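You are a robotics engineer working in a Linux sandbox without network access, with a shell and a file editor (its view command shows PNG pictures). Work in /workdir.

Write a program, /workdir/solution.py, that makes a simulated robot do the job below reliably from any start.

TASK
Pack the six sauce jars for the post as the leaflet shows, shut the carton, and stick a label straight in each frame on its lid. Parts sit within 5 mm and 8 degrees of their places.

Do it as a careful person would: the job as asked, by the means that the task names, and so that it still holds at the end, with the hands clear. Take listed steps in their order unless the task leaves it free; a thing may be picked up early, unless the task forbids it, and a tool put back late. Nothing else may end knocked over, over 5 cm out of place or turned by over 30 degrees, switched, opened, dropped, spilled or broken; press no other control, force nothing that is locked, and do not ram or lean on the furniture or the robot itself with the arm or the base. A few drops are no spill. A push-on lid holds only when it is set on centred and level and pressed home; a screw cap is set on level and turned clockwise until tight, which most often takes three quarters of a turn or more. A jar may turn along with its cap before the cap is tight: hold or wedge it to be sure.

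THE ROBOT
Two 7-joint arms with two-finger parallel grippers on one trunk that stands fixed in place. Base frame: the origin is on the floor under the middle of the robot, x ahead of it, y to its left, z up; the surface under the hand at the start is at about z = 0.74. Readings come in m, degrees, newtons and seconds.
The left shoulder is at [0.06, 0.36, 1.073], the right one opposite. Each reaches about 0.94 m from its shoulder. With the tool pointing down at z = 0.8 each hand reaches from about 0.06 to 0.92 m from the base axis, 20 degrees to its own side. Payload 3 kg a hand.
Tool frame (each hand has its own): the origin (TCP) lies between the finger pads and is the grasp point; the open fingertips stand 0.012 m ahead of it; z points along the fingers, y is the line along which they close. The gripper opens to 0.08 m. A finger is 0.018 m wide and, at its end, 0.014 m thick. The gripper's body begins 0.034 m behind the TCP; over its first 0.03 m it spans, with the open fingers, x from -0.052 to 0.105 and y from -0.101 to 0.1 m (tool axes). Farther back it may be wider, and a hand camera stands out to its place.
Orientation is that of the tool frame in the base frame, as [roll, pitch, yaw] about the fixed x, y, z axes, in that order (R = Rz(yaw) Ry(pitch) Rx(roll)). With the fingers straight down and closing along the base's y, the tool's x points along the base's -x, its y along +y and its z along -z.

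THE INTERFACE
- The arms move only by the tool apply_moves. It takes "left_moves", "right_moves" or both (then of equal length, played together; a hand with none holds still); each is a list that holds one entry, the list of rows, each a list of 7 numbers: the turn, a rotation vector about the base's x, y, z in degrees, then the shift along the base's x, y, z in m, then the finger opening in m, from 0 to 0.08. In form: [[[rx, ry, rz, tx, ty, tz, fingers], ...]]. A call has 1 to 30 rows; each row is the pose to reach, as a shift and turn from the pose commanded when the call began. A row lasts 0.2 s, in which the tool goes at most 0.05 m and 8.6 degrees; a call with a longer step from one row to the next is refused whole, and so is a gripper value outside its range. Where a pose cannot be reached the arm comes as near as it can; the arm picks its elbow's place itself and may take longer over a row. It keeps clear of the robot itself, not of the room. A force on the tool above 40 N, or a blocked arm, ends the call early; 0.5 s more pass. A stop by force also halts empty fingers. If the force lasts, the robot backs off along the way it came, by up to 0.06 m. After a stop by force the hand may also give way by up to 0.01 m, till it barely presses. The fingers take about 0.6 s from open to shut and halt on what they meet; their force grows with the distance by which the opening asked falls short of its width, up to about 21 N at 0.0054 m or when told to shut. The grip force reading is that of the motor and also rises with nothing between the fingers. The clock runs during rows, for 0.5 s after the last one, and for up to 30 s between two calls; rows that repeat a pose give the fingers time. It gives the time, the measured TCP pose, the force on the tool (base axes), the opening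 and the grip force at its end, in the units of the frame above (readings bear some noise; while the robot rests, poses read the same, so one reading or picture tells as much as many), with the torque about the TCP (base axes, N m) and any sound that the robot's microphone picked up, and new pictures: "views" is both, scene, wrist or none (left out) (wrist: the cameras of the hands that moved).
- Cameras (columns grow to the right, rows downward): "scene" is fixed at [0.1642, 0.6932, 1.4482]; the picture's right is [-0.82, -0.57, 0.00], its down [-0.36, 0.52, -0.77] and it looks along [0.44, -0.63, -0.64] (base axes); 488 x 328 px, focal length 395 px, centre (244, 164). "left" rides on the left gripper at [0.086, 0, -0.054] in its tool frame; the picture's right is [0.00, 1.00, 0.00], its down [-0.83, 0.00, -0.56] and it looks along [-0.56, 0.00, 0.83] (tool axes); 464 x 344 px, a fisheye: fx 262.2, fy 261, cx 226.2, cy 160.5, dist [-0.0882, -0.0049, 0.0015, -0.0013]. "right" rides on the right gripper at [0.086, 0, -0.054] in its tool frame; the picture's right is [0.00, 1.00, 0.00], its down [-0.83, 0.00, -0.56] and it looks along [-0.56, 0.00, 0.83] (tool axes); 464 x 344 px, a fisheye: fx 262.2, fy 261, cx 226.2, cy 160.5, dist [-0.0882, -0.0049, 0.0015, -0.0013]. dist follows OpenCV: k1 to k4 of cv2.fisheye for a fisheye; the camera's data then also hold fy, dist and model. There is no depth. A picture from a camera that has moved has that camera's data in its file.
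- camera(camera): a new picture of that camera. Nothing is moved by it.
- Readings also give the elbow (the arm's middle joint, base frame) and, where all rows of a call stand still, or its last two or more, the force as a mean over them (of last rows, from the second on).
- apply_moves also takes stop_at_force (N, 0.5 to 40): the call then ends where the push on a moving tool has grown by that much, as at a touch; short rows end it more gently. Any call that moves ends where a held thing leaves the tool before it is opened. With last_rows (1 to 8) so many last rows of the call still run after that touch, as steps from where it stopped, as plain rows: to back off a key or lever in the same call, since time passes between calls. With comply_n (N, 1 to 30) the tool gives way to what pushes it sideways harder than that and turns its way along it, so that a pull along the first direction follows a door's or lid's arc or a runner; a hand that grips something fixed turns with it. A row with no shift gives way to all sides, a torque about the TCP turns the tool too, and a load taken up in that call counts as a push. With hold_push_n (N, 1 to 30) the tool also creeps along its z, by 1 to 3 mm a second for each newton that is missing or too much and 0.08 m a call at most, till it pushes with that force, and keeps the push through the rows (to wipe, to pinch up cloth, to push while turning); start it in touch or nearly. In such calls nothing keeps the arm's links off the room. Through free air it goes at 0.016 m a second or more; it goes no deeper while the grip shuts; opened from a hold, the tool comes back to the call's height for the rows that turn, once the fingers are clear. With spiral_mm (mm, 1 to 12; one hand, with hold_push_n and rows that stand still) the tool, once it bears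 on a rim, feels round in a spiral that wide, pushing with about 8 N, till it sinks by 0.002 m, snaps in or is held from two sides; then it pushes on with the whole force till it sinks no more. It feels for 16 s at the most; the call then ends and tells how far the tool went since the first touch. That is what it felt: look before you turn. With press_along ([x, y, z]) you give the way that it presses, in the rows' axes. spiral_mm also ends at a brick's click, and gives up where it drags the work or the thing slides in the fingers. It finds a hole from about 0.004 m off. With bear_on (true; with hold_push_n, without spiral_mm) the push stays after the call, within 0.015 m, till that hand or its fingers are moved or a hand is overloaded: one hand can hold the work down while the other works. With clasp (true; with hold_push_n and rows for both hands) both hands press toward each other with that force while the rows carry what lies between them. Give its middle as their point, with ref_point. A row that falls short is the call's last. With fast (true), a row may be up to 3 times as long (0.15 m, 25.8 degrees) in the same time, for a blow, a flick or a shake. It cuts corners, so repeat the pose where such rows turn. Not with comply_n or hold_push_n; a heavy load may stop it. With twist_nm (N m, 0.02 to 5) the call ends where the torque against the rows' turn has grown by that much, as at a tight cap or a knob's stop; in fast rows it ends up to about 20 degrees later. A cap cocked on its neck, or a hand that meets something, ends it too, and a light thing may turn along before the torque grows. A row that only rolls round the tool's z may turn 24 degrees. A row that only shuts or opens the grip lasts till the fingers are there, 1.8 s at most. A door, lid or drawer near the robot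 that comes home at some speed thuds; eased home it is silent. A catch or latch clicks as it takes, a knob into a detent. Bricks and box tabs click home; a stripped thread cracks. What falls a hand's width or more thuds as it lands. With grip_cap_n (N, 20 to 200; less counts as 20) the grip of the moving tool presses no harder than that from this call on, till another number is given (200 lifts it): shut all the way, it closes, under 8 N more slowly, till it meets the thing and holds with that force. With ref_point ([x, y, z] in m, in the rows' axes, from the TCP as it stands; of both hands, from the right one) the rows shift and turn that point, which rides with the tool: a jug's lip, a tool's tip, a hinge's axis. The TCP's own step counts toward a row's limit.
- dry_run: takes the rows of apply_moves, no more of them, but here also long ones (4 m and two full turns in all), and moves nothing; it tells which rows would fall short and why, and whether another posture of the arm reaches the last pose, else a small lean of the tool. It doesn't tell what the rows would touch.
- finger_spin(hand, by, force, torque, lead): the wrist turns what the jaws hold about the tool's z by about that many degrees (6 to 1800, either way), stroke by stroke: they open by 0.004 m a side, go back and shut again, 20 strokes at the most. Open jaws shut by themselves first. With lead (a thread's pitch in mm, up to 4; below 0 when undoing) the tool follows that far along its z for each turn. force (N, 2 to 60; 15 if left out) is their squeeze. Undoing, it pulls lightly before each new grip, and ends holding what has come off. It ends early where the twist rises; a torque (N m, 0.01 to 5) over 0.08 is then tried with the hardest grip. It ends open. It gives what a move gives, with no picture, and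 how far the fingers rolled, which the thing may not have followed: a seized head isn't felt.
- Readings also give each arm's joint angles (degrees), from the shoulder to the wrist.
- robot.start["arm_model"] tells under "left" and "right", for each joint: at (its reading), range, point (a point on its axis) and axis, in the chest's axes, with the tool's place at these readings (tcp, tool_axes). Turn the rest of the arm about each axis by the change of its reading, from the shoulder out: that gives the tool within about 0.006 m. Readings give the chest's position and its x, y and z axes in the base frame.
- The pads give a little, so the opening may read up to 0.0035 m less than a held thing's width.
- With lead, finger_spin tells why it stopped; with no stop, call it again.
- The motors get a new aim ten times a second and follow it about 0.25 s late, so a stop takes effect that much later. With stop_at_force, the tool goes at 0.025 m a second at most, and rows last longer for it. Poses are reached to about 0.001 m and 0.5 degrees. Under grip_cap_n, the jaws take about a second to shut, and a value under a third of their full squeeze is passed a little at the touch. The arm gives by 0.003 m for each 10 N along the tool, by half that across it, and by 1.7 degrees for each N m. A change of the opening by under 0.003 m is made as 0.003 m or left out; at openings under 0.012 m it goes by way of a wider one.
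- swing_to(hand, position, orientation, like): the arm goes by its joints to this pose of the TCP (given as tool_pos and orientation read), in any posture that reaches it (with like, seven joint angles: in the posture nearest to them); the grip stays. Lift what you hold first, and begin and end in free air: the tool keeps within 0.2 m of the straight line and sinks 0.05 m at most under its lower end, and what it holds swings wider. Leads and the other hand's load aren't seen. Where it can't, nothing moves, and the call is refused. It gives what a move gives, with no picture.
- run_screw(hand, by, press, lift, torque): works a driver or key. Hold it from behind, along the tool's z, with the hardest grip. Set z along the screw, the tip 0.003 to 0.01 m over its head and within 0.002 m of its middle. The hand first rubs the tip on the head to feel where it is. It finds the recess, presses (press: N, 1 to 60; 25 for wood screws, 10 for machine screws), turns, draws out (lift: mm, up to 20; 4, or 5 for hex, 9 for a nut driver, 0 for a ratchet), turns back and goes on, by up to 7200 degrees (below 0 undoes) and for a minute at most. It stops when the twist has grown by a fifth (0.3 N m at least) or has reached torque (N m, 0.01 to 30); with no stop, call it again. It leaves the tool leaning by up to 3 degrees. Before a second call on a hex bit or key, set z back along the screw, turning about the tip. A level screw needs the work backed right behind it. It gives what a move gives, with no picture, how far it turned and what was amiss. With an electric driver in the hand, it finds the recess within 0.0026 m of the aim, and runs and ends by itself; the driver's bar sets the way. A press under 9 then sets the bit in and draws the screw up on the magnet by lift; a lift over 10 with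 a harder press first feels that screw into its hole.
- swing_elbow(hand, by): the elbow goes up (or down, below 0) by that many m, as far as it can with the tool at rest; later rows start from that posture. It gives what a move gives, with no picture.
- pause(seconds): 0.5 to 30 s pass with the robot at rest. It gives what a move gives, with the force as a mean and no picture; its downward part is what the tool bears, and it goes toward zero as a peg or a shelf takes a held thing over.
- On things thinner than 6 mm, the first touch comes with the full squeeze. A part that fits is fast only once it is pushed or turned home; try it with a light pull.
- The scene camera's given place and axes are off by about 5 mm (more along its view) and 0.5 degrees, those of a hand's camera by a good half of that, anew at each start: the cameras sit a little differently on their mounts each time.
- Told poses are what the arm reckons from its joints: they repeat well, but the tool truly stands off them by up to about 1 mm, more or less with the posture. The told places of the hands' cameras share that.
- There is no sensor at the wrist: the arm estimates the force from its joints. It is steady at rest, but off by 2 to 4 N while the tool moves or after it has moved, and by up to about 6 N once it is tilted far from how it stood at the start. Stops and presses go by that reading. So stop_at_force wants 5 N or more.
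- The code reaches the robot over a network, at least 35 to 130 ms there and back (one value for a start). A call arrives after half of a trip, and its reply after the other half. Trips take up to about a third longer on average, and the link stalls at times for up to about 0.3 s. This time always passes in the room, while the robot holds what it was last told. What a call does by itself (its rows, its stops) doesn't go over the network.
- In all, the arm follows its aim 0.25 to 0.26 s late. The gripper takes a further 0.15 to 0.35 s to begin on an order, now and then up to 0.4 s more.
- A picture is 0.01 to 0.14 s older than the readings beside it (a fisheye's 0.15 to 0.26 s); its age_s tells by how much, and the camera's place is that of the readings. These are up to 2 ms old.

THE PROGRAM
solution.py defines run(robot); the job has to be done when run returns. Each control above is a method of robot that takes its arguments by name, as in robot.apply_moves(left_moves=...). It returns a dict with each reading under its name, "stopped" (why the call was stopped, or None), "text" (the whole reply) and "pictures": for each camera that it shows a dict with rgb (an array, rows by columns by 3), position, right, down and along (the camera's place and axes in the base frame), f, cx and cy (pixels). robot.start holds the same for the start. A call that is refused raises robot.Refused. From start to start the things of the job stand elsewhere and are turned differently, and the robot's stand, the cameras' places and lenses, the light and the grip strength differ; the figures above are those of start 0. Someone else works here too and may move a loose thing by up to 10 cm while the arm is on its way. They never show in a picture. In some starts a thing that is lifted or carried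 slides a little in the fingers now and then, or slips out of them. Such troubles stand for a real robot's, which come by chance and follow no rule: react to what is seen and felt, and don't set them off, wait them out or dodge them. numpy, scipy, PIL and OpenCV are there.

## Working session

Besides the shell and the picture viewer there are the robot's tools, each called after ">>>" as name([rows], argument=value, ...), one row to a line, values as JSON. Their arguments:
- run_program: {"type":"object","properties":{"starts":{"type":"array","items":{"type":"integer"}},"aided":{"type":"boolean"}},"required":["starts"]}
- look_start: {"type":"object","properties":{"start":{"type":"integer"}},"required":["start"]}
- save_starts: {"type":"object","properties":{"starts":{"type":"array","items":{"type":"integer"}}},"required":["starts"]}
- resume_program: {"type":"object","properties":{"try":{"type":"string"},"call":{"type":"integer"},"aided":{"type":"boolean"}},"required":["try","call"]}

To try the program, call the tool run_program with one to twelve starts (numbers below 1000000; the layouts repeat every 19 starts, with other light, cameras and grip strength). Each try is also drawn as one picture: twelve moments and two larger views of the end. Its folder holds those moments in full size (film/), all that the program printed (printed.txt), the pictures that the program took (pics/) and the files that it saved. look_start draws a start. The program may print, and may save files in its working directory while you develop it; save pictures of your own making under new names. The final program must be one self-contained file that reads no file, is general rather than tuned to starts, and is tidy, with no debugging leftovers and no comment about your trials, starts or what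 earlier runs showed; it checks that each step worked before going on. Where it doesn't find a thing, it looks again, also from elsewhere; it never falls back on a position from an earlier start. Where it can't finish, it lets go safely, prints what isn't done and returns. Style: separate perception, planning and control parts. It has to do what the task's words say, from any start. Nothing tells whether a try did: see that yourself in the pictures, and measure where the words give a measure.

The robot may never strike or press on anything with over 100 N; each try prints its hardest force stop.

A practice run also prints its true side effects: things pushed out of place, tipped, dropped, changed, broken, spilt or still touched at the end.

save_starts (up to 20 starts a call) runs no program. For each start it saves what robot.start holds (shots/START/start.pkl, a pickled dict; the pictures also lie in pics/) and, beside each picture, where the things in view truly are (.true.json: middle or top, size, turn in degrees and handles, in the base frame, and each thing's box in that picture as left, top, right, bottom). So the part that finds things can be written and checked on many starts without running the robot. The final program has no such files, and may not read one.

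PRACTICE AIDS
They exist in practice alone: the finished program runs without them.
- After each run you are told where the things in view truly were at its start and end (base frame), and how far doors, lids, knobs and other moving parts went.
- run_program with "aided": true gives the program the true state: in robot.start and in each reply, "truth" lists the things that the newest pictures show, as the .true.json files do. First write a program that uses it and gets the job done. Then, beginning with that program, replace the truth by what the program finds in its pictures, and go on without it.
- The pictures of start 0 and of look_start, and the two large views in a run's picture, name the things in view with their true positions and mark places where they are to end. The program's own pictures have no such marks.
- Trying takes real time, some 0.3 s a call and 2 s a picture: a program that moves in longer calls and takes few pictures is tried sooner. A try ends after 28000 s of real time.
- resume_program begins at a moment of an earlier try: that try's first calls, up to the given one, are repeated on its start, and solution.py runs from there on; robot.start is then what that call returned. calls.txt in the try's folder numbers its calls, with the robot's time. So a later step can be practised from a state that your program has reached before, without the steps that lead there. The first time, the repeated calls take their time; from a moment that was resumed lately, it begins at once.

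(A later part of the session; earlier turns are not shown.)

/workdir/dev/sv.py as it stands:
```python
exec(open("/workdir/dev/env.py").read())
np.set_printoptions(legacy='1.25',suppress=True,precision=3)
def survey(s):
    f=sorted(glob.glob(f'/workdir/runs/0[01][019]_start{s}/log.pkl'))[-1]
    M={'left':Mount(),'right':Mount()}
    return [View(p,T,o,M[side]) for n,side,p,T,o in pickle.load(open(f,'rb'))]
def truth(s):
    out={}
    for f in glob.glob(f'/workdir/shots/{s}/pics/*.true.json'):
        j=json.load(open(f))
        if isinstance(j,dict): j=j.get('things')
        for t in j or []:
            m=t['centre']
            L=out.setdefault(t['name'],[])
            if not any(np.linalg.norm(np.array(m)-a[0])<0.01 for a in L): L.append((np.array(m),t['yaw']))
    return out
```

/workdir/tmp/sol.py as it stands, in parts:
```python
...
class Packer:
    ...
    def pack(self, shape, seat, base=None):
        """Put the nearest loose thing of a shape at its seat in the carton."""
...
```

```bash
cd /workdir; cat > dev/tr.sh <<'EOF'
#!/bin/bash
# tr.sh RUN FROM TO : trace lines from call FROM to call TO, shortened
awk -v a=$2 -v b=$3 '{ if (match($0,/^  #[0-9]+/)) n=substr($0,4,RLENGTH-3)+0; if (n>=a && n<=b) print }' /workdir/runs/$1/trace.txt | sed -E 's/ el\[[^]]*\]//; s/, /,/g; s/^ +//; s/<pack(<steps)?//; s/move<//; s/move_fingers<//; s/-0\.0([] ,])/0\1/g; s/([[ ,])0\.0([] ,])/\10\2/g; s/-?1(79\.[7-9]|80\.0) /180 /; s/ -> None//; s/foam pad/pad/; s/ divider//; s/net sleeve/sleeve/; s/sauce jar/jar/' | grep -v "^#[0-9]* PIC.* watch" | cut -c1-${4:-190}
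EOF
chmod +x dev/tr.sh; dev/tr.sh 015_start0 33 66
```

```text
#33 t68.2 l set_fingers<pick n2 [455.6 18.6 753.9 | 180 0.1 79.7] e[0.3,0.2,0] F[0.5,-0.7,-0.6] op0.027 gf12.3 
#34 t70.1 l pick n7 [455.0 18.7 773.4 | 180 0.1 79.7] e[-0.4,0.2,-0.5] F[0.4,1.8,-1.3] op0.0232 gf9.6 
#35 t73.5 l travel<insert n14 [652.8 -1.4 832.7 | 180 -0.3 89.5] e[-0.2,0.1,0.7] F[-0.9,0.8,-0.2] op0.0232 gf9.8 
#36 t76.9 r travel<locate_under n14 [495.8 -156.6 992.6 | 180 21.1 -135.2] e[-0.3,0.2,0.1] F[1.2,-1.4,0.5] op0.0799 gf0.1 
#37 PIC 14 l views<locate_under<insert
confirm carton -> True sup 0.78/134 [654.9 -0.6 740.0 | 0 0.0 -90.3] moved [-0.9 2.0 0 | 0 0.0 0] TRUE-est [-0.9,-0.4,0] yaw 0.3
#39 t78.3 l aim_at<insert n3 [654.9 -0.9 832.0 | 180 -0.3 89.5] e[0,-0.3,0] F[-0.7,1.5,-0.3] op0.0232 gf9.9 
#40 PIC 16 l views<aim_at<insert
refit_held pad sup 0.86/84 [654.7 -1.2 818.3 | -0.3 0.2 -90.5] moved [0.4 -0.2 0.3 | -0.3 -0.1 0] TRUE-est [-0.7,-0.8,-0.3] yaw -0.5
refit_held carton sup 0.74/136 [654.5 -0.5 740.0 | 0 0.0 -90.2] TRUE-est [-0.5,-0.5,0] yaw 0.2
misfit pad aim_at<insert aside 1.3 high 75.0 lean 0.4 [0.7 0.2 74.3 | -0.3 0.2 -0.3]
#42 t79.8 l aim_at<insert n3 [654.5 -0.2 831.7 | 180 0.1 90.0] e[-0.2,-0.1,0] F[0.4,0.9,0.5] op0.0232 gf10.3 
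#43 PIC 18 l views<aim_at<insert
refit_held pad sup 0.87/84 [654.4 -0.3 817.6 | 0.2 -0.1 -90.0] moved [-0.3 0 -0.5 | 0.2 0 0] TRUE-est [-0.4,-0.7,-0.6] yaw 0.0
refit_held carton sup 0.68/135 [654.1 -0.4 740.0 | 0 0.0 -90.2] TRUE-est [-0.1,-0.6,0] yaw 0.2
misfit pad aim_at<insert aside 0.5 high 74.0 lean 0.2 [-0.1 0.3 73.6 | 0.2 -0.1 0.1]
#45 t82.3 l aim_at<insert n8 [654.4 -0.2 805.1 | 180 0.1 90.0] e[0.1,0.1,0] F[-0.5,0.2,0.1] op0.0232 gf9.4 
#46 PIC 20 l views<aim_at<insert
refit_held pad sup 0.76/86 [653.1 -0.4 791.5 | 3.6 0.1 -90.0] moved [0.1 -1.2 0.5 | 3.3 0.2 0] TRUE-est [1.2,-1.6,-0.5] yaw 0.0
refit_held carton sup 0.76/189 [654.8 -0.5 740.0 | 0 0.0 -90.3] TRUE-est [-0.8,-0.5,0] yaw 0.3
misfit pad aim_at<insert aside 2.3 high 51.4 lean 3.6 [0 -1.8 47.5 | 3.6 0.1 0.2]
#48 t84.0 l aim_at<insert n4 [656.9 0.1 804.7 | -176.7 0.4 89.9] e[-0.1,0.3,0.2] F[-1.5,0.4,-0.3] op0.0232 gf9.8 
#49 PIC 22 l views<aim_at<insert
refit_held pad sup 0.80/90 [653.7 0.1 791.3 | 2.6 0 -90.2] moved [-0.3 -1.0 0.1 | 2.6 0.2 0] TRUE-est [2.5,-1.1,-0.3] yaw 0.2
refit_held carton sup 0.71/205 [654.8 -0.5 740.0 | 0 0 -90.3] TRUE-est [-0.8,-0.5,0] yaw 0.3
misfit pad aim_at<insert aside 1.6 high 50.0 lean 2.6 [-0.6 -1.1 47.3 | 2.6 0 0.2]
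#51 t85.6 l aim_at<insert n4 [658.3 -0.7 804.2 | -174.0 0.6 90.0] e[-0.3,-0.2,0] F[-0.2,0.7,-0.8] op0.0232 gf9.8 
#52 PIC 24 l views<aim_at<insert
refit_held pad sup 0.78/93 [654.3 -0.9 790.5 | 0.6 0.1 -90.2] moved [0.1 -0.1 -0.4 | 0.7 0.3 -0.1] TRUE-est [2.7,-1.1,-0.5] yaw 0.2
refit_held carton sup 0.76/206 [654.9 -0.6 740.0 | 0 0 -90.3] TRUE-est [-0.9,-0.4,0] yaw 0.3
misfit pad aim_at<insert aside 0.8 high 47.4 lean 0.6 [0.3 -0.5 46.5 | 0.6 0.1 0.1]
#54 t88.7 l insert n11 [659.2 -0.8 794.1 | -173.4 0.5 90.0] e[0.2,-0.4,0.5] F[0.2,0.2,-0.6] op0.0232 gf9.5 
#55 t91.9 l insert n13 [659.4 -1.2 762.9 | -173.4 0.4 89.9] e[0.4,-0.8,0.3] F[-0.2,0.4,0.5] op0.0232 gf9.6 
#56 t93.7 l insert n8 [659.0 -0.7 759.6 | -173.2 0.7 90.0] e[0,-0.3,4.0] F[-0.2,-0.2,1.5] op0.0232 gf10.5 ["stopped in row 6 (left hand): the force on the tool changed by as much as was aske
#57 t95.1 l set_fingers<let_go n2 [658.9 -1.3 760.9 | -173.4 0.7 89.9] e[-0.1,-0.6,1.3] F[-0.5,-1.4,2.4] op0.0462 gf0.0 
#58 t97.1 l insert n7 [658.6 0.1 779.2 | -173.2 0.7 90.0] e[-0.4,1.0,-0.8] F[-0.7,-0.1,0] op0.0462 gf0.1 
#59 t98.7 l insert n5 [658.7 -0.3 828.8 | -173.2 0.7 90.0] e[-0.2,0.3,-1.0] F[-0.5,0.3,-1.5] op0.0462 gf0.1 
#60 PIC 26 l views<check_seat
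refit_held pad sup 0.40/101 [654.9 -0.6 744.0 | 0 0 -90.3] moved [0 0.0 0 | 0 0.0 0] TRUE-est [8.1,-1.4,0] yaw 0.3
refit_held carton sup 0.50/248 [654.9 -0.6 740.0 | 0 0 -90.3] TRUE-est [10.1,-0.4,0] yaw 0.3
misfit pad check_seat<g aside 0 high 0 lean 0 [0 0.0 0 | 0 0.0 0]
Not done: the pad and what follows,as the foam pad does not sit in its place.
#62 t101.8 r back_off<withdraw n5 [495.6 -156.4 1002.5 | 180 21.1 -135.2] e[-0.2,0.2,-0.1] F[0.5,-1.2,-0.4] op0.0799 gf0.1 
#63 t105.0 r travel<rest n13 [420.3 -460.0 1040.6 | 180 0.1 179.9] e[0.3,0,0.6] F[0.2,-0.2,-2.8] op0.0799 gf0.1 
#64 t106.2 l set_fingers<back_off n2 [659.3 -0.3 829.3 | -173.2 0.7 90.0] e[0.5,0.2,-0.2] F[-0.4,0.7,-0.4] op0.0602 gf0.1 
#65 t108.7 l back_off<withdraw n10 [659.0 0 864.7 | -173.2 0.7 90.0] e[-0.3,0.3,-0.3] F[-0.8,0.5,-0.7] op0.0602 gf0.1 
#66 t113.8 l travel<rest n22 [419.8 500.4 1039.9 | 180 0 179.8] e[-0.2,0.4,-0.1] F[0.8,0.7,-0.1] op0.0799 gf0.1 
cpu 13.366672704
```

```bash
cd /workdir; dev/tr.sh 015_start5 28 34;  echo ...; dev/tr.sh 015_start5 44 95 | grep -v PIC | cut -c1-170
```

```text
#28 t65.3 l travel<pick n20 [402.4 77.6 865.0 | 180 0 85.3] e[-0.1,-0.1,0] F[-0.5,-1.2,0.7] op0.048 gf0.1 
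#29 PIC 12 l locate<pick
confirm pad -> True sup 1.00/96 [402.7 77.8 740.0 | 0 0 85.2] moved [0.1 -0.2 0 | 0 0 0] TRUE-est [0.3,-0.8,0] yaw -0.2
#30 t67.8 l pick n8 [402.7 77.7 782.9 | 180 0 85.3] e[0,-0.1,-0.1] F[-0.5,-0.8,1.9] op0.048 gf0.1 
#31 PIC 13 l pick<g
confirm pad -> False sup 0.05/73 [402.7 77.8 740.0 | 0 0.0 -94.8] moved [0 0.0 0 | 0 0.0 0] TRUE-est [-30.7,60.2,0] yaw 0.8
Trying again: the pad is no longer under the hand.
#32 t69.4 l set_fingers<back_off n2 [402.6 77.7 783.0 | 180 0 85.3] e[-0.1,-0.1,0] F[-0.6,-0.7,1.7] op0.062 gf0.1 
#33 t73.8 l back_off n19 [402.3 78.0 865.1 | 180 0 85.3] e[-0.3,0.3,0.1] F[-0.9,-0.5,0.1] op0.062 gf0.0 
#34 t75.1 l travel<pick n3 [402.3 78.0 865.0 | 180 0 85.3] e[-0.4,0.2,0] F[-0.8,-0.6,0] op0.048 gf0.1 
...
#44 t93.2 r travel<locate_under n16 [407.9 -55.5 992.4 | 180 21.1 -133.6] e[-0.6,-0.4,-0.1] F[-1.2,1.0,-1.3] op0.0801 gf0.0 
confirm carton -> True sup 0.80/144 [559.7 106.5 740.0 | 0 0.0 -88.7] moved [-1.7 -1.0 0 | 0 0 -0.1] TRUE-est [0.3,-0.5,0] yaw -0.3
#47 t94.8 l aim_at<insert n3 [559.4 106.4 831.8 | 180 0 91.4] e[-0.3,-0.1,-0.2] F[-0.5,-1.6,1.0] op0.0229 gf10.3 
refit_held pad sup 0.83/83 [559.3 106.5 817.7 | -0.1 0.1 -88.7] moved [-0.1 -0.1 -0.1 | -0.2 0.1 -0.1] TRUE-est [0.7,-1.4,0.3] yaw -0.3
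refit_held carton sup 0.81/145 [559.5 106.4 740.0 | 0 0 -88.7] TRUE-est [0.5,-0.4,0] yaw -0.3
misfit pad aim_at<insert aside 0.3 high 74.0 lean 0.1 [0 -0.2 73.7 | -0.1 0.1 -0.1]
#50 t97.4 l aim_at<insert n8 [559.4 106.6 805.9 | 180 0 91.4] e[-0.2,0.2,0.8] F[-0.9,-0.8,0.7] op0.0229 gf10.3 
refit_held pad sup 0.95/80 [559.6 106.7 791.6 | -0.1 0 -88.7] moved [0 0.3 -0.2 | 0 -0.1 0] TRUE-est [0.4,-1.7,0.4] yaw -0.3
refit_held carton sup 0.84/199 [559.5 106.7 740.0 | 0 0 -88.7] TRUE-est [0.5,-0.7,0] yaw -0.3
misfit pad aim_at<insert aside 0.1 high 47.7 lean 0.1 [0.1 0.1 47.6 | -0.1 0 0]
#53 t100.8 l insert n12 [559.7 106.4 794.5 | 180 0 91.4] e[0.4,-0.3,0.2] F[-0.8,-0.9,1.1] op0.0229 gf10.7 
#54 t104.0 l insert n13 [559.1 106.1 763.1 | 180 0 91.4] e[-0.2,-0.6,-0.2] F[-0.8,-0.8,2.4] op0.0229 gf10.1 
#55 t106.3 l insert n8 [559.8 106.7 757.8 | 180 0 91.4] e[0.5,0,1.5] F[-1.3,-0.2,6.6] op0.0231 gf10.3 
#56 t108.1 l set_fingers<let_go n2 [559.8 106.7 757.7 | 180 0 91.4] e[0.4,0,1.0] F[0.1,-1.1,2.1] op0.046 gf0.2 
#57 t110.2 l insert n7 [559.5 106.8 776.2 | 180 0 91.4] e[-0.1,0.1,-0.8] F[-0.1,-1.3,1.6] op0.046 gf0.0 
#58 t111.8 l insert n5 [559.6 106.9 826.7 | 180 0 91.4] e[0.1,0.2,-0.1] F[-1.0,-1.0,0.9] op0.046 gf0.0 
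refit_held pad sup 1.00/133 [559.2 106.5 744.0 | 0.2 0 -88.8] moved [0.2 -0.3 0 | 0.2 0 -0.1] TRUE-est [0.8,-0.5,0] yaw -0.2
refit_held carton sup 0.86/251 [559.4 106.6 740.0 | 0 0 -88.7] TRUE-est [0.6,-0.6,0] yaw -0.3
misfit pad check_seat<g aside 0.3 high 0.2 lean 0.2 [0.1 -0.1 0 | 0.2 0 -0.1]
Step: the long.
STATE after call 60: pack long
#61 t116.3 r travel<rest n16 [420.1 -459.8 1039.9 | 180 0 -179.8] e[0.1,0.2,-0.1] F[-1.1,0.4,-1.8] op0.0801 gf0.1 
#62 t122.3 l travel<pick n27 [384.7 429.2 864.7 | 180 -0.1 -89.6] e[-0.6,-0.2,-0.3] F[-0.1,-1.7,0.7] op0.0178 gf0.0 
confirm long -> True sup 1.00/42 [383.8 380.7 747.0 | 0 0 -89.8] moved [-1.3 -1.9 0 | 0 0 -0.3] TRUE-est [1.2,-0.7,0] yaw -0.2
#64 t124.8 l pick n7 [383.8 430.7 810.3 | 180 -0.1 -89.7] e[0.1,0,-0.7] F[-0.6,-0.6,0.3] op0.0178 gf0.1 
confirm long -> True sup 1.00/40 [383.7 381.2 747.0 | 0 0 90.2] moved [0.5 0.2 0 | 0 0 0] TRUE-est [1.3,-1.2,0] yaw -0.2
confirm long -> True sup 1.00/82 [383.7 380.9 747.0 | 0 0 90.2] moved [-0.3 -0.1 0 | 0 0 0] TRUE-est [1.3,-0.9,0] yaw -0.2
#66 t127.4 l pick n9 [383.6 430.9 782.8 | 180 0.1 -89.7] e[0,0.0,-0.2] F[-1.0,-0.6,0.7] op0.0178 gf0.1 
#67 t128.8 l set_fingers<pick n2 [383.7 430.9 782.9 | 180 0.1 -89.7] e[0.1,0,0] F[-0.7,-0.6,0.8] op0.0022 gf35.1 
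#68 t130.9 l pick n7 [383.4 431.0 802.2 | 180 0.1 -89.7] e[-0.2,0.1,-0.7] F[-0.6,-0.4,1.5] op0.0022 gf34.9 
#69 t137.6 l travel<insert n30 [537.0 106.8 869.0 | 180 0 115.4] e[0.1,0.3,0] F[-0.4,-0.7,1.4] op0.0022 gf35.5 
#70 t139.8 l travel<insert n8 [560.6 56.7 854.1 | 180 0.2 91.6] e[0.1,0.1,0.1] F[-1.5,-0.5,0.8] op0.0022 gf34.7 
#71 t143.6 r travel<locate_under n16 [406.8 -53.2 992.8 | 180 20.9 -133.8] e[-0.1,-0.2,0.3] F[-0.2,0.6,-1.2] op0.0801 gf0.1 
confirm carton -> True sup 0.82/234 [559.5 106.9 740.0 | 0 0 -88.7] moved [-0.2 0.1 0 | 0 0 0] TRUE-est [0.5,-0.9,0] yaw -0.3
#74 t145.2 l aim_at<insert n3 [560.9 56.7 854.3 | 180 -0.1 91.2] e[0.3,-0.2,0.3] F[-1.4,-0.5,1.3] op0.0022 gf34.8 
refit_held long sup 0.70/44 [559.7 106.1 814.8 | 0 -4.4 -89.1] moved [0.7 -0.1 -3.6 | 0.1 -4.5 -0.3] TRUE-est [0.3,-0.4,4.3] yaw 0.1
refit_held carton sup 0.82/234 [559.4 106.8 740.0 | 0 0 -88.7] TRUE-est [0.6,-0.8,0] yaw -0.3
misfit long aim_at<insert aside 1.4 high 67.8 lean 4.4 [0.7 0.3 60.8 | 0 -4.4 -0.4]
#77 t148.5 l aim_at<insert n5 [561.7 54.3 853.7 | 180 -4.4 91.4] e[0.7,-0.3,0.1] F[-1.4,-0.4,1.3] op0.0022 gf35.8 
refit_held long sup 0.66/41 [560.1 109.4 818.6 | 0 8.0 -88.9] moved [-2.9 -0.1 0.6 | 0 8.1 0.1] TRUE-est [-0.2,-1.0,3.6] yaw -0.1
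refit_held carton sup 0.79/226 [559.5 106.4 740.0 | 0 0 -88.7] TRUE-est [0.5,-0.4,0] yaw -0.3
misfit long aim_at<insert aside 3.9 high 77.4 lean 8.0 [-3.0 0.7 64.6 | 0 8.0 -0.1]
#80 t152.1 l aim_at<insert n7 [560.9 56.7 860.6 | 180 3.5 91.5] e[-0.1,0,0.2] F[-0.3,-1.8,1.2] op0.0022 gf35.3 
refit_held long sup 0.61/44 [559.5 107.5 819.5 | 0.2 -5.0 -88.7] moved [-1.1 0 1.2 | 0 -5.1 0] TRUE-est [0.6,-3.0,2.6] yaw -0.3
refit_held carton sup 0.83/238 [559.3 107.0 740.0 | 0 0 -88.7] TRUE-est [0.7,-1.0,0] yaw -0.3
misfit long aim_at<insert aside 0.9 high 73.5 lean 5.0 [-0.5 0.2 65.5 | 0.2 -5.0 0]
#83 t155.4 l aim_at<insert n5 [560.7 53.0 854.1 | 180 -1.5 91.6] e[-0.3,0.2,-0.4] F[-0.1,-1.9,0.8] op0.0022 gf34.7 
refit_held long sup 0.71/42 [559.1 106.1 818.6 | -0.1 0.5 -88.6] moved [1.1 0.1 1.0 | -0.1 0.5 0] TRUE-est [-0.1,-2.0,1.4] yaw 0.6
refit_held carton sup 0.82/234 [559.5 106.7 740.0 | 0 0 -88.7] TRUE-est [0.5,-0.7,0] yaw -0.3
misfit long aim_at<insert aside 0.8 high 65.4 lean 0.5 [0.6 -0.4 64.6 | -0.1 0.5 0.1]
#86 t159.3 l aim_at<insert n8 [560.2 53.6 827.4 | 180 -1.0 91.6] e[-0.7,-0.3,0.5] F[0.3,-1.9,0.6] op0.0022 gf35.2 
refit_held long sup 0.90/41 [559.0 103.5 792.1 | 0 0.2 -88.7] moved [2.9 0.1 0.6 | -0.1 0.2 0] TRUE-est [0,0.6,0.9] yaw 0.7
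refit_held carton sup 0.78/219 [559.6 107.0 740.0 | 0 0 -88.7] TRUE-est [0.4,-1.0,0] yaw -0.3
misfit long aim_at<insert aside 3.6 high 38.4 lean 0.2 [3.5 -0.7 38.1 | 0 0.2 0]
#89 t161.2 l aim_at<insert n3 [561.2 57.1 826.7 | 180 -1.0 91.6] e[0.4,-0.1,0.3] F[0.3,-1.7,0.4] op0.0022 gf35.2 
refit_held long sup 0.79/42 [559.8 105.2 789.7 | 0.2 -2.0 -88.7] moved [1.8 -0.2 -1.7 | 0.1 -2.2 -0.1] TRUE-est [0.3,2.2,2.3] yaw 0.7
refit_held carton sup 0.79/224 [559.6 106.7 740.0 | 0 0 -88.7] TRUE-est [0.4,-0.7,0] yaw -0.3
misfit long aim_at<insert aside 1.6 high 39.0 lean 2.1 [1.5 0.2 35.7 | 0.2 -2.0 0]
#92 t163.4 l aim_at<insert n4 [561.1 57.6 826.1 | 180 -3.0 91.6] e[0,0.3,-0.2] F[0.1,-1.4,0.2] op0.0022 gf35.4 
refit_held long sup 0.85/41 [559.3 108.6 791.8 | -0.2 2.0 -88.7] moved [-1.7 -0.1 1.0 | 0.1 2.1 0.1] TRUE-est [-0.4,1.0,1.3] yaw 0.7
refit_held carton sup 0.81/226 [559.6 106.6 740.0 | 0 0 -88.7] TRUE-est [0.4,-0.6,0] yaw -0.3
misfit long aim_at<insert aside 2.1 high 41.0 lean 2.1 [-2.1 -0.3 37.8 | -0.2 2.0 0.1]
#95 t165.2 l aim_at<insert n4 [561.2 57.1 827.3 | 180 -1.2 91.6] e[0,0.3,0.2] F[0.2,-1.2,0.1] op0.0022 gf34.6 
```

```bash
cd /workdir; grep -E "^  #(75|76|87|88) " runs/015_start5/trace.txt; grep -E "^  #(7[0-9]|8[0-9]|9[0-9]) .*PIC" runs/015_start13/trace.txt | head -12; python3 dev/see.py 015_start5 1.7 28 29 36 37 && echo ok
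```

```text
  #75 PIC 29 l views<aim_at<insert
  #76 PIC 30 r watch<views<aim_at
  #87 PIC 37 l views<aim_at<insert
  #88 PIC 38 r watch<views<aim_at
  #71 PIC 24 l views<locate_under<insert
  #72 PIC 25 r watch<views<locate_under
  #74 PIC 26 l views<aim_at<insert
  #75 PIC 27 r watch<views<aim_at
  #77 PIC 28 l views<aim_at<insert
  #78 PIC 29 r watch<views<aim_at
  #80 PIC 30 l views<aim_at<insert
  #81 PIC 31 r watch<views<aim_at
  #83 PIC 32 l views<aim_at<insert
  #84 PIC 33 r watch<views<aim_at
  #91 PIC 34 l views<check_seat<pack
  #92 PIC 35 r watch<views<check_seat
ok
```

```bash
cd /workdir; python3 dev/see.py 015_start5 1.7 29 30 37 38 && echo ok
```

```text
ok
```

View /workdir/tmp/a.png

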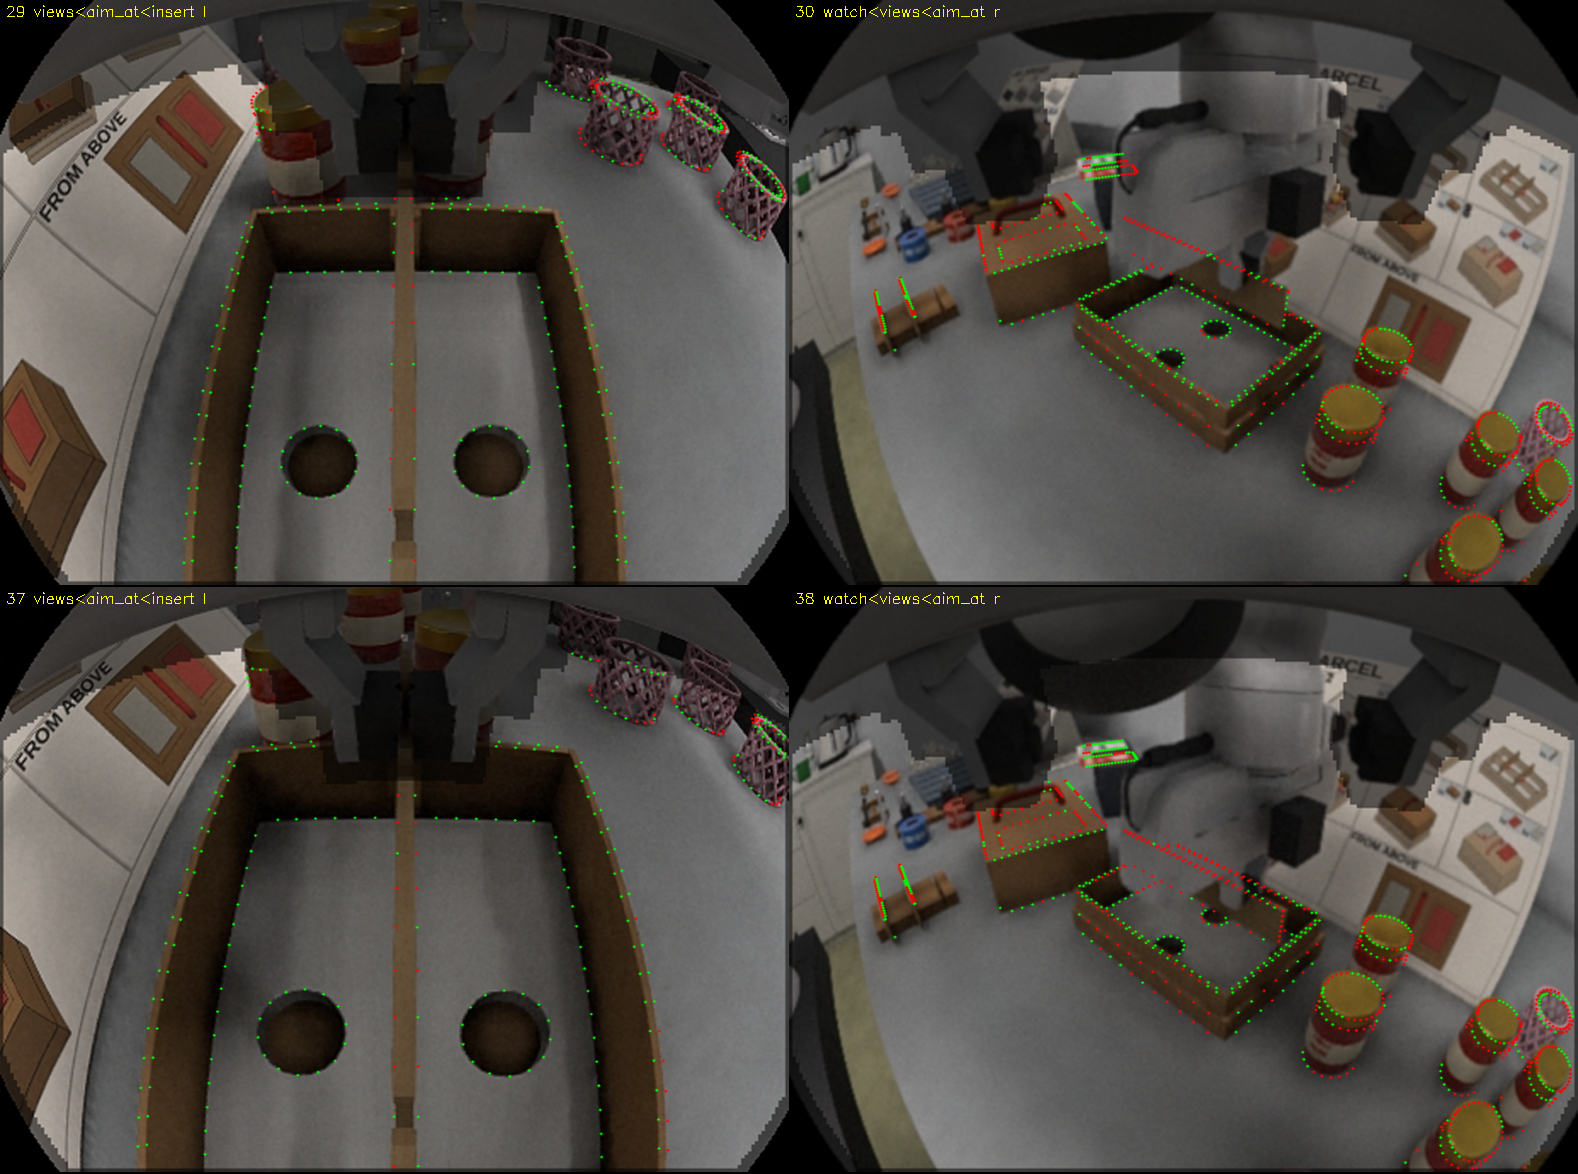

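```bash
cd /workdir; dev/tr.sh 015_start13 60 135 | grep -v -E "PIC|refit_held carton" | cut -c1-180
```

```text
#60 t110.4 l pick n7 [428.3 218.1 796.8 | 180 0 80.4] e[0.2,-0.4,-0.1] F[1.7,0.8,0.2] op0.0021 gf43.6 
#61 t115.0 l travel<insert n20 [615.9 -14.9 848.7 | 180 0 85.2] e[0.2,-0.3,0.7] F[1.1,0.7,-0.2] op0.0021 gf43.5 
#62 t118.0 r travel<locate_under n15 [457.0 -94.5 1035.0 | 180 21.1 -137.9] e[-0.2,0.1,42.5] F[-1.7,-0.7,-0.1] op0.0801 gf0.2 ['right hand out of reach,approached as far as the arm
Trying again: a pose was out of reach.
#63 t120.0 l back_off n6 [615.8 -14.2 864.5 | 180 0 85.2] e[-0.1,0.7,-0.5] F[0.8,1.9,-1.0] op0.0021 gf44.1 
#64 t123.4 r travel<rest n14 [419.7 -460.6 1040.7 | 180 -0.1 179.9] e[-0.3,-0.6,0.7] F[-0.7,-0.4,-0.8] op0.0801 gf0.0 
#65 t125.0 l travel<insert n5 [616.3 -14.6 848.4 | 180 0 85.2] e[0.6,0,0.4] F[2.8,1.8,0.1] op0.0021 gf43.9 
#66 t128.2 r travel<locate_under n15 [457.6 -94.8 1017.1 | 180 20.8 -138.2] e[0.4,-0.2,24.6] F[-0.2,-0.5,-1.0] op0.0801 gf0.1 ['right hand out of reach,approached as far as the arm
Trying again: a pose was out of reach.
#67 t130.2 l back_off n6 [615.8 -14.5 865.4 | 180 0 85.2] e[-0.5,0.1,0.4] F[2.6,1.4,-1.3] op0.0021 gf43.9 
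#68 t133.6 r travel<rest n14 [418.9 -460.0 1040.2 | 180 -0.1 -179.8] e[-1.1,0,0.2] F[-1.1,-0.4,1.1] op0.0801 gf0.0 
#69 t135.2 l travel<insert n5 [616.0 -14.8 847.5 | 180 0 85.2] e[0.3,-0.2,-0.5] F[2.6,1.0,0.7] op0.0021 gf44.4 
#70 t138.8 r travel<locate_under n15 [457.1 -94.9 992.4 | 180 21.1 -138.0] e[-0.1,-0.3,-0.1] F[-0.1,-1.2,0.5] op0.0801 gf0.0 
confirm carton -> True sup 0.77/222 [621.2 53.5 740.0 | 0 0.0 -94.8] moved [-0.4 0 0 | 0 0 -0.1] TRUE-est [0.8,-0.5,0] yaw -0.2
#73 t140.2 l aim_at<insert n3 [615.8 -15.1 847.6 | 180 0 85.2] e[0.3,-0.8,-0.4] F[1.3,2.3,1.2] op0.0021 gf43.8 
refit_held long sup 0.74/34 [621.1 48.5 809.4 | 0.2 -6.5 -95.0] moved [4.2 -0.1 -8.2 | 0.1 -6.5 -0.2] TRUE-est [0.8,2.6,8.7] yaw 0.0
misfit long aim_at<insert aside 5.4 high 65.9 lean 6.5 [4.8 0.1 55.4 | 0.2 -6.5 -0.2]
#76 t144.0 l aim_at<insert n6 [616.1 -14.4 849.0 | 180 -6.6 85.2] e[-0.1,-0.1,0.3] F[0.8,1.5,0.4] op0.0021 gf43.5 
refit_held long sup 0.71/31 [621.4 54.0 819.5 | -0.2 0.4 -95.0] moved [-0.8 -0.1 1.1 | 0 0.3 0] TRUE-est [0.5,0.1,7.5] yaw -0.0
misfit long aim_at<insert aside 0.7 high 66.1 lean 0.4 [-0.5 0.2 65.5 | -0.2 0.4 -0.2]
#79 t147.8 l aim_at<insert n8 [616.1 -14.8 821.2 | 180 -6.0 85.3] e[0.1,-0.1,0.3] F[0.8,2.7,1.5] op0.0021 gf44.0 
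refit_held long sup 0.87/30 [621.5 54.4 795.7 | 0.2 4.2 -94.8] moved [-1.1 -0.1 4.8 | 0.1 4.4 0.1] TRUE-est [0.7,0.8,3.3] yaw -0.2
misfit long aim_at<insert aside 1.4 high 48.4 lean 4.2 [-1.1 0.2 41.7 | 0.2 4.2 0]
#82 t149.7 l aim_at<insert n5 [616.0 -13.6 821.2 | -179.5 -1.9 85.2] e[-0.1,0.3,-0.2] F[0.8,2.9,0] op0.0021 gf44.0 
refit_held long sup 0.91/33 [621.0 53.8 792.1 | -0.3 1.4 -94.7] moved [-0.1 -0.1 1.2 | 0 1.4 0.2] TRUE-est [0.9,1.6,1.9] yaw -0.3
misfit long aim_at<insert aside 0.7 high 40.4 lean 1.4 [-0.6 -0.2 38.1 | -0.3 1.4 0.1]
#85 t152.7 l insert n11 [616.3 -13.6 812.1 | 180 -1.2 85.3] e[0.4,-0.1,1.3] F[1.4,0,4.2] op0.0021 gf44.1 
#86 t155.2 l insert n10 [615.8 -14.0 791.3 | 180 -1.3 85.2] e[-0.1,-0.5,1.5] F[1.8,0.2,5.4] op0.0021 gf44.1 
#87 t157.6 l insert n9 [616.2 -13.5 785.7 | 180 -1.2 85.2] e[0.3,0,2.9] F[0.5,-0.2,10.3] op0.0021 gf43.9 
#88 t159.4 l set_fingers<let_go n2 [616.2 -13.5 786.0 | 180 -1.2 85.2] e[0.2,0,2.3] F[2.1,1.2,2.3] op0.0182 gf0.1 
#89 t161.3 l insert n7 [615.9 -13.2 801.5 | 180 -0.2 85.2] e[-0.2,0.3,-2.9] F[2.2,0,0.0] op0.0182 gf0.1 
#90 t162.9 l insert n5 [615.7 -13.2 851.8 | 180 -0.2 85.2] e[-0.3,0.2,-1.7] F[1.7,1.6,1.6] op0.0182 gf0.1 
refit_held long sup 0.66/64 [621.0 54.6 736.9 | -0.1 11.0 -94.8] moved [-1.4 -0.2 -17.1 | -0.1 11.0 0] TRUE-est [1.2,3.7,33.4] yaw -0.2
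misfit long check_seat<g aside 2.3 high 0.5 lean 11.0 [-0.6 0 -17.1 | -0.1 11.0 0]
Step: the shorts.
STATE after call 92: pack short
#93 t168.1 r travel<rest n15 [419.4 -460.1 1040.3 | 180 0.1 -179.7] e[-0.6,-0.1,0.3] F[-0.2,-0.5,1.2] op0.0801 gf0.0 
#94 t171.3 l travel<pick n13 [393.3 263.5 863.9 | 180 0.7 80.2] e[-0.6,0.1,-1.1] F[2.1,1.2,0] op0.0182 gf0.1 
confirm short -> True sup 1.00/38 [398.2 292.3 747.0 | 0 0.0 -99.7] moved [-1.2 -0.5 0 | 0 0 -0.1] TRUE-est [0.8,-0.3,0] yaw -0.3
#96 t173.5 l pick n7 [393.6 264.8 804.0 | 180 0.2 80.2] e[0.1,0.1,-1.0] F[2.0,0.6,1.8] op0.0182 gf0.1 
confirm short -> True sup 0.97/38 [398.1 292.4 747.0 | 0 0.0 -99.6] moved [-0.1 -0.2 0 | 0 0.0 0.1] TRUE-est [0.9,-0.4,0] yaw -0.4
confirm short -> True sup 1.00/76 [398.1 292.3 747.0 | 0 0.0 -99.6] moved [0.1 0.1 0 | 0 0.0 0] TRUE-est [0.9,-0.3,0] yaw -0.4
#98 t176.0 l pick n9 [393.5 264.9 776.5 | 180 0.2 80.2] e[0,0.2,-0.5] F[2.4,0.8,2.0] op0.0182 gf0.0 
#99 t177.4 l set_fingers<pick n2 [393.5 264.9 776.5 | 180 0.2 80.2] e[0,0.1,-0.3] F[2.5,0.8,2.1] op0.0021 gf44.1 
#100 t179.3 l pick n7 [393.4 265.2 796.0 | 180 0.2 80.2] e[-0.1,0.4,-0.7] F[0.5,0,-1.2] op0.0021 gf44.2 
#101 t184.3 l travel<insert n22 [651.5 82.6 847.8 | 180 0 175.4] e[0,-0.4,-0.2] F[2.0,2.2,0.9] op0.0021 gf43.9 
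#102 t187.9 r travel<locate_under n15 [457.0 -93.0 992.5 | 180 21.2 -138.2] e[0.1,0.8,0] F[-1.0,-0.4,1.2] op0.0801 gf0.0 
confirm carton -> True sup 0.75/314 [621.1 54.4 740.0 | 0 0.0 -94.7] moved [-0.4 0.1 0 | 0 0.0 0] TRUE-est [0.9,-0.4,0] yaw -0.3
#105 t189.3 l aim_at<insert n3 [651.4 82.8 847.8 | 180 0 175.4] e[-0.2,-0.7,-0.2] F[1.8,1.2,0.4] op0.0021 gf44.2 
refit_held short sup 0.60/58 [625.4 84.9 814.1 | -0.2 -4.4 -4.6] moved [1.9 0.1 -3.7 | 0 -4.4 0] TRUE-est [0.9,-0.1,0.9] yaw -0.4
misfit short aim_at<insert aside 2.1 high 64.8 lean 4.4 [1.8 -0.6 60.1 | -0.2 -4.4 0.1]
#108 t192.6 l aim_at<insert n5 [652.3 83.4 850.2 | 180 -4.1 175.3] e[0.1,0.2,0.6] F[-1.2,-0.4,1.1] op0.0021 gf44.2 
refit_held short sup 0.64/58 [622.7 85.9 819.6 | 0 -0.4 -4.7] moved [-1.2 -0.1 1.2 | 0.1 -0.1 0] TRUE-est [1.4,0.2,-0.6] yaw -0.3
misfit short aim_at<insert aside 1.0 high 66.1 lean 0.4 [-1.0 -0.1 65.6 | 0 -0.4 0.1]
#111 t196.5 l aim_at<insert n8 [653.3 83.2 823.7 | 180 -4.6 175.3] e[-0.2,-0.2,0.3] F[2.4,1.7,1.1] op0.0021 gf43.5 
refit_held short sup 0.71/58 [623.2 85.8 793.3 | 0.1 0.7 -4.6] moved [-0.3 0.1 -0.1 | 0 0.6 0] TRUE-est [1.6,0.2,-0.3] yaw -0.4
misfit short aim_at<insert aside 0.2 high 40.0 lean 0.7 [-0.1 0.1 39.3 | 0.1 0.7 0.1]
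#114 t200.8 l insert n11 [652.9 83.5 812.7 | 180 -4.2 175.3] e[-0.1,0.4,0] F[2.1,2.2,2.3] op0.0021 gf43.6 
#115 t202.2 l insert n10 [653.7 82.9 810.1 | 180 -4.1 175.3] e[0.7,-0.2,20.4] F[2.7,1.3,0.3] op0.0021 gf43.5 ["stopped in row 4 (left hand): the force on the tool changed by as muc
#116 t203.9 l insert n6 [653.2 83.3 826.9 | 180 -4.1 175.3] e[-0.5,0.4,0.2] F[1.5,0.9,-0.8] op0.0021 gf44.1 
#117 t205.1 l aim_at<insert n3 [652.9 83.6 823.8 | 180 -3.6 175.3] e[-0.1,0.5,0.1] F[0.9,0.9,0.8] op0.0021 gf43.7 
refit_held short sup 0.78/58 [623.6 86.2 792.9 | 0 0.2 -4.6] moved [0.3 0.1 0 | 0 0.5 0] TRUE-est [1.3,-0.1,0.1] yaw -0.4
misfit short aim_at<insert aside 0.6 high 39.1 lean 0.2 [-0.5 -0.4 38.9 | 0 0.2 0]
#120 t208.7 l insert n11 [652.8 85.3 813.1 | 180 -3.1 175.3] e[-0.5,1.3,0.1] F[1.1,0,0.1] op0.0021 gf43.9 
#121 t209.8 l insert n10 [652.9 84.7 810.7 | 180 -3.1 175.3] e[-0.4,0.7,20.7] F[2.8,2.3,2.2] op0.0021 gf44.3 ["stopped in row 3 (left hand): the force on the tool changed by as muc
#122 t211.6 l insert n6 [652.7 84.2 826.9 | 180 -3.1 175.3] e[-0.2,-0.5,-0.1] F[2.1,0.5,-1.2] op0.0021 gf43.9 
#123 t212.8 l aim_at<insert n3 [652.7 84.4 823.9 | 180 -3.6 175.3] e[-0.6,0.4,-0.1] F[-0.5,0.7,1.6] op0.0021 gf44.3 
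refit_held short sup 0.72/58 [624.1 86.9 793.4 | 0.1 -0.4 -4.6] moved [0.7 0 0.5 | 0 -0.6 0] TRUE-est [1.0,0.1,-0.4] yaw -0.4
misfit short aim_at<insert aside 0.6 high 39.8 lean 0.4 [-0.5 0.4 39.4 | 0.1 -0.4 0]
#126 t217.5 l insert n12 [653.2 84.1 811.9 | 180 -4.1 175.3] e[-0.1,0.1,-0.4] F[3.5,2.6,1.3] op0.0021 gf43.8 
#127 t218.9 l insert n10 [654.2 83.3 809.5 | 180 -4.1 175.4] e[0.9,-0.7,20.2] F[1.1,1.3,2.4] op0.0021 gf44.0 ["stopped in row 4 (left hand): the force on the tool changed by as muc
#128 t220.6 l insert n6 [653.3 83.4 826.3 | 180 -4.2 175.3] e[-0.9,0.1,0] F[0.9,0.9,-2.6] op0.0021 gf43.7 
#129 t221.8 l aim_at<insert n3 [652.9 84.5 823.0 | 180 -4.2 175.3] e[-0.4,0.5,-0.3] F[1.0,-0.2,-0.8] op0.0021 gf44.1 
refit_held short sup 0.69/58 [623.0 87.0 792.4 | -0.2 0.8 -4.6] moved [-0.9 0 -0.5 | 0 0.6 0] TRUE-est [1.7,0,0.6] yaw -0.4
misfit short aim_at<insert aside 1.8 high 39.2 lean 0.8 [-1.7 0.5 38.4 | -0.2 0.8 0]
#132 t224.6 l aim_at<insert n3 [653.9 84.5 824.2 | -179.5 -3.4 175.3] e[-0.2,0.7,0.1] F[1.8,1.3,-1.0] op0.0021 gf44.3 
refit_held short sup 0.66/58 [623.8 86.7 793.1 | -0.3 0.1 -4.6] moved [-0.6 -0.2 0 | 0.1 0.1 0.1] TRUE-est [2.1,0.2,-0.1] yaw -0.4
misfit short aim_at<insert aside 0.7 high 39.3 lean 0.3 [-0.7 0.3 39.1 | -0.3 0.1 0]
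#135 t229.2 l insert n12 [653.8 84.2 813.0 | -179.6 -3.4 175.3] e[-0.7,0.2,-0.1] F[2.9,0.6,1.1] op0.0021 gf44.5 
```

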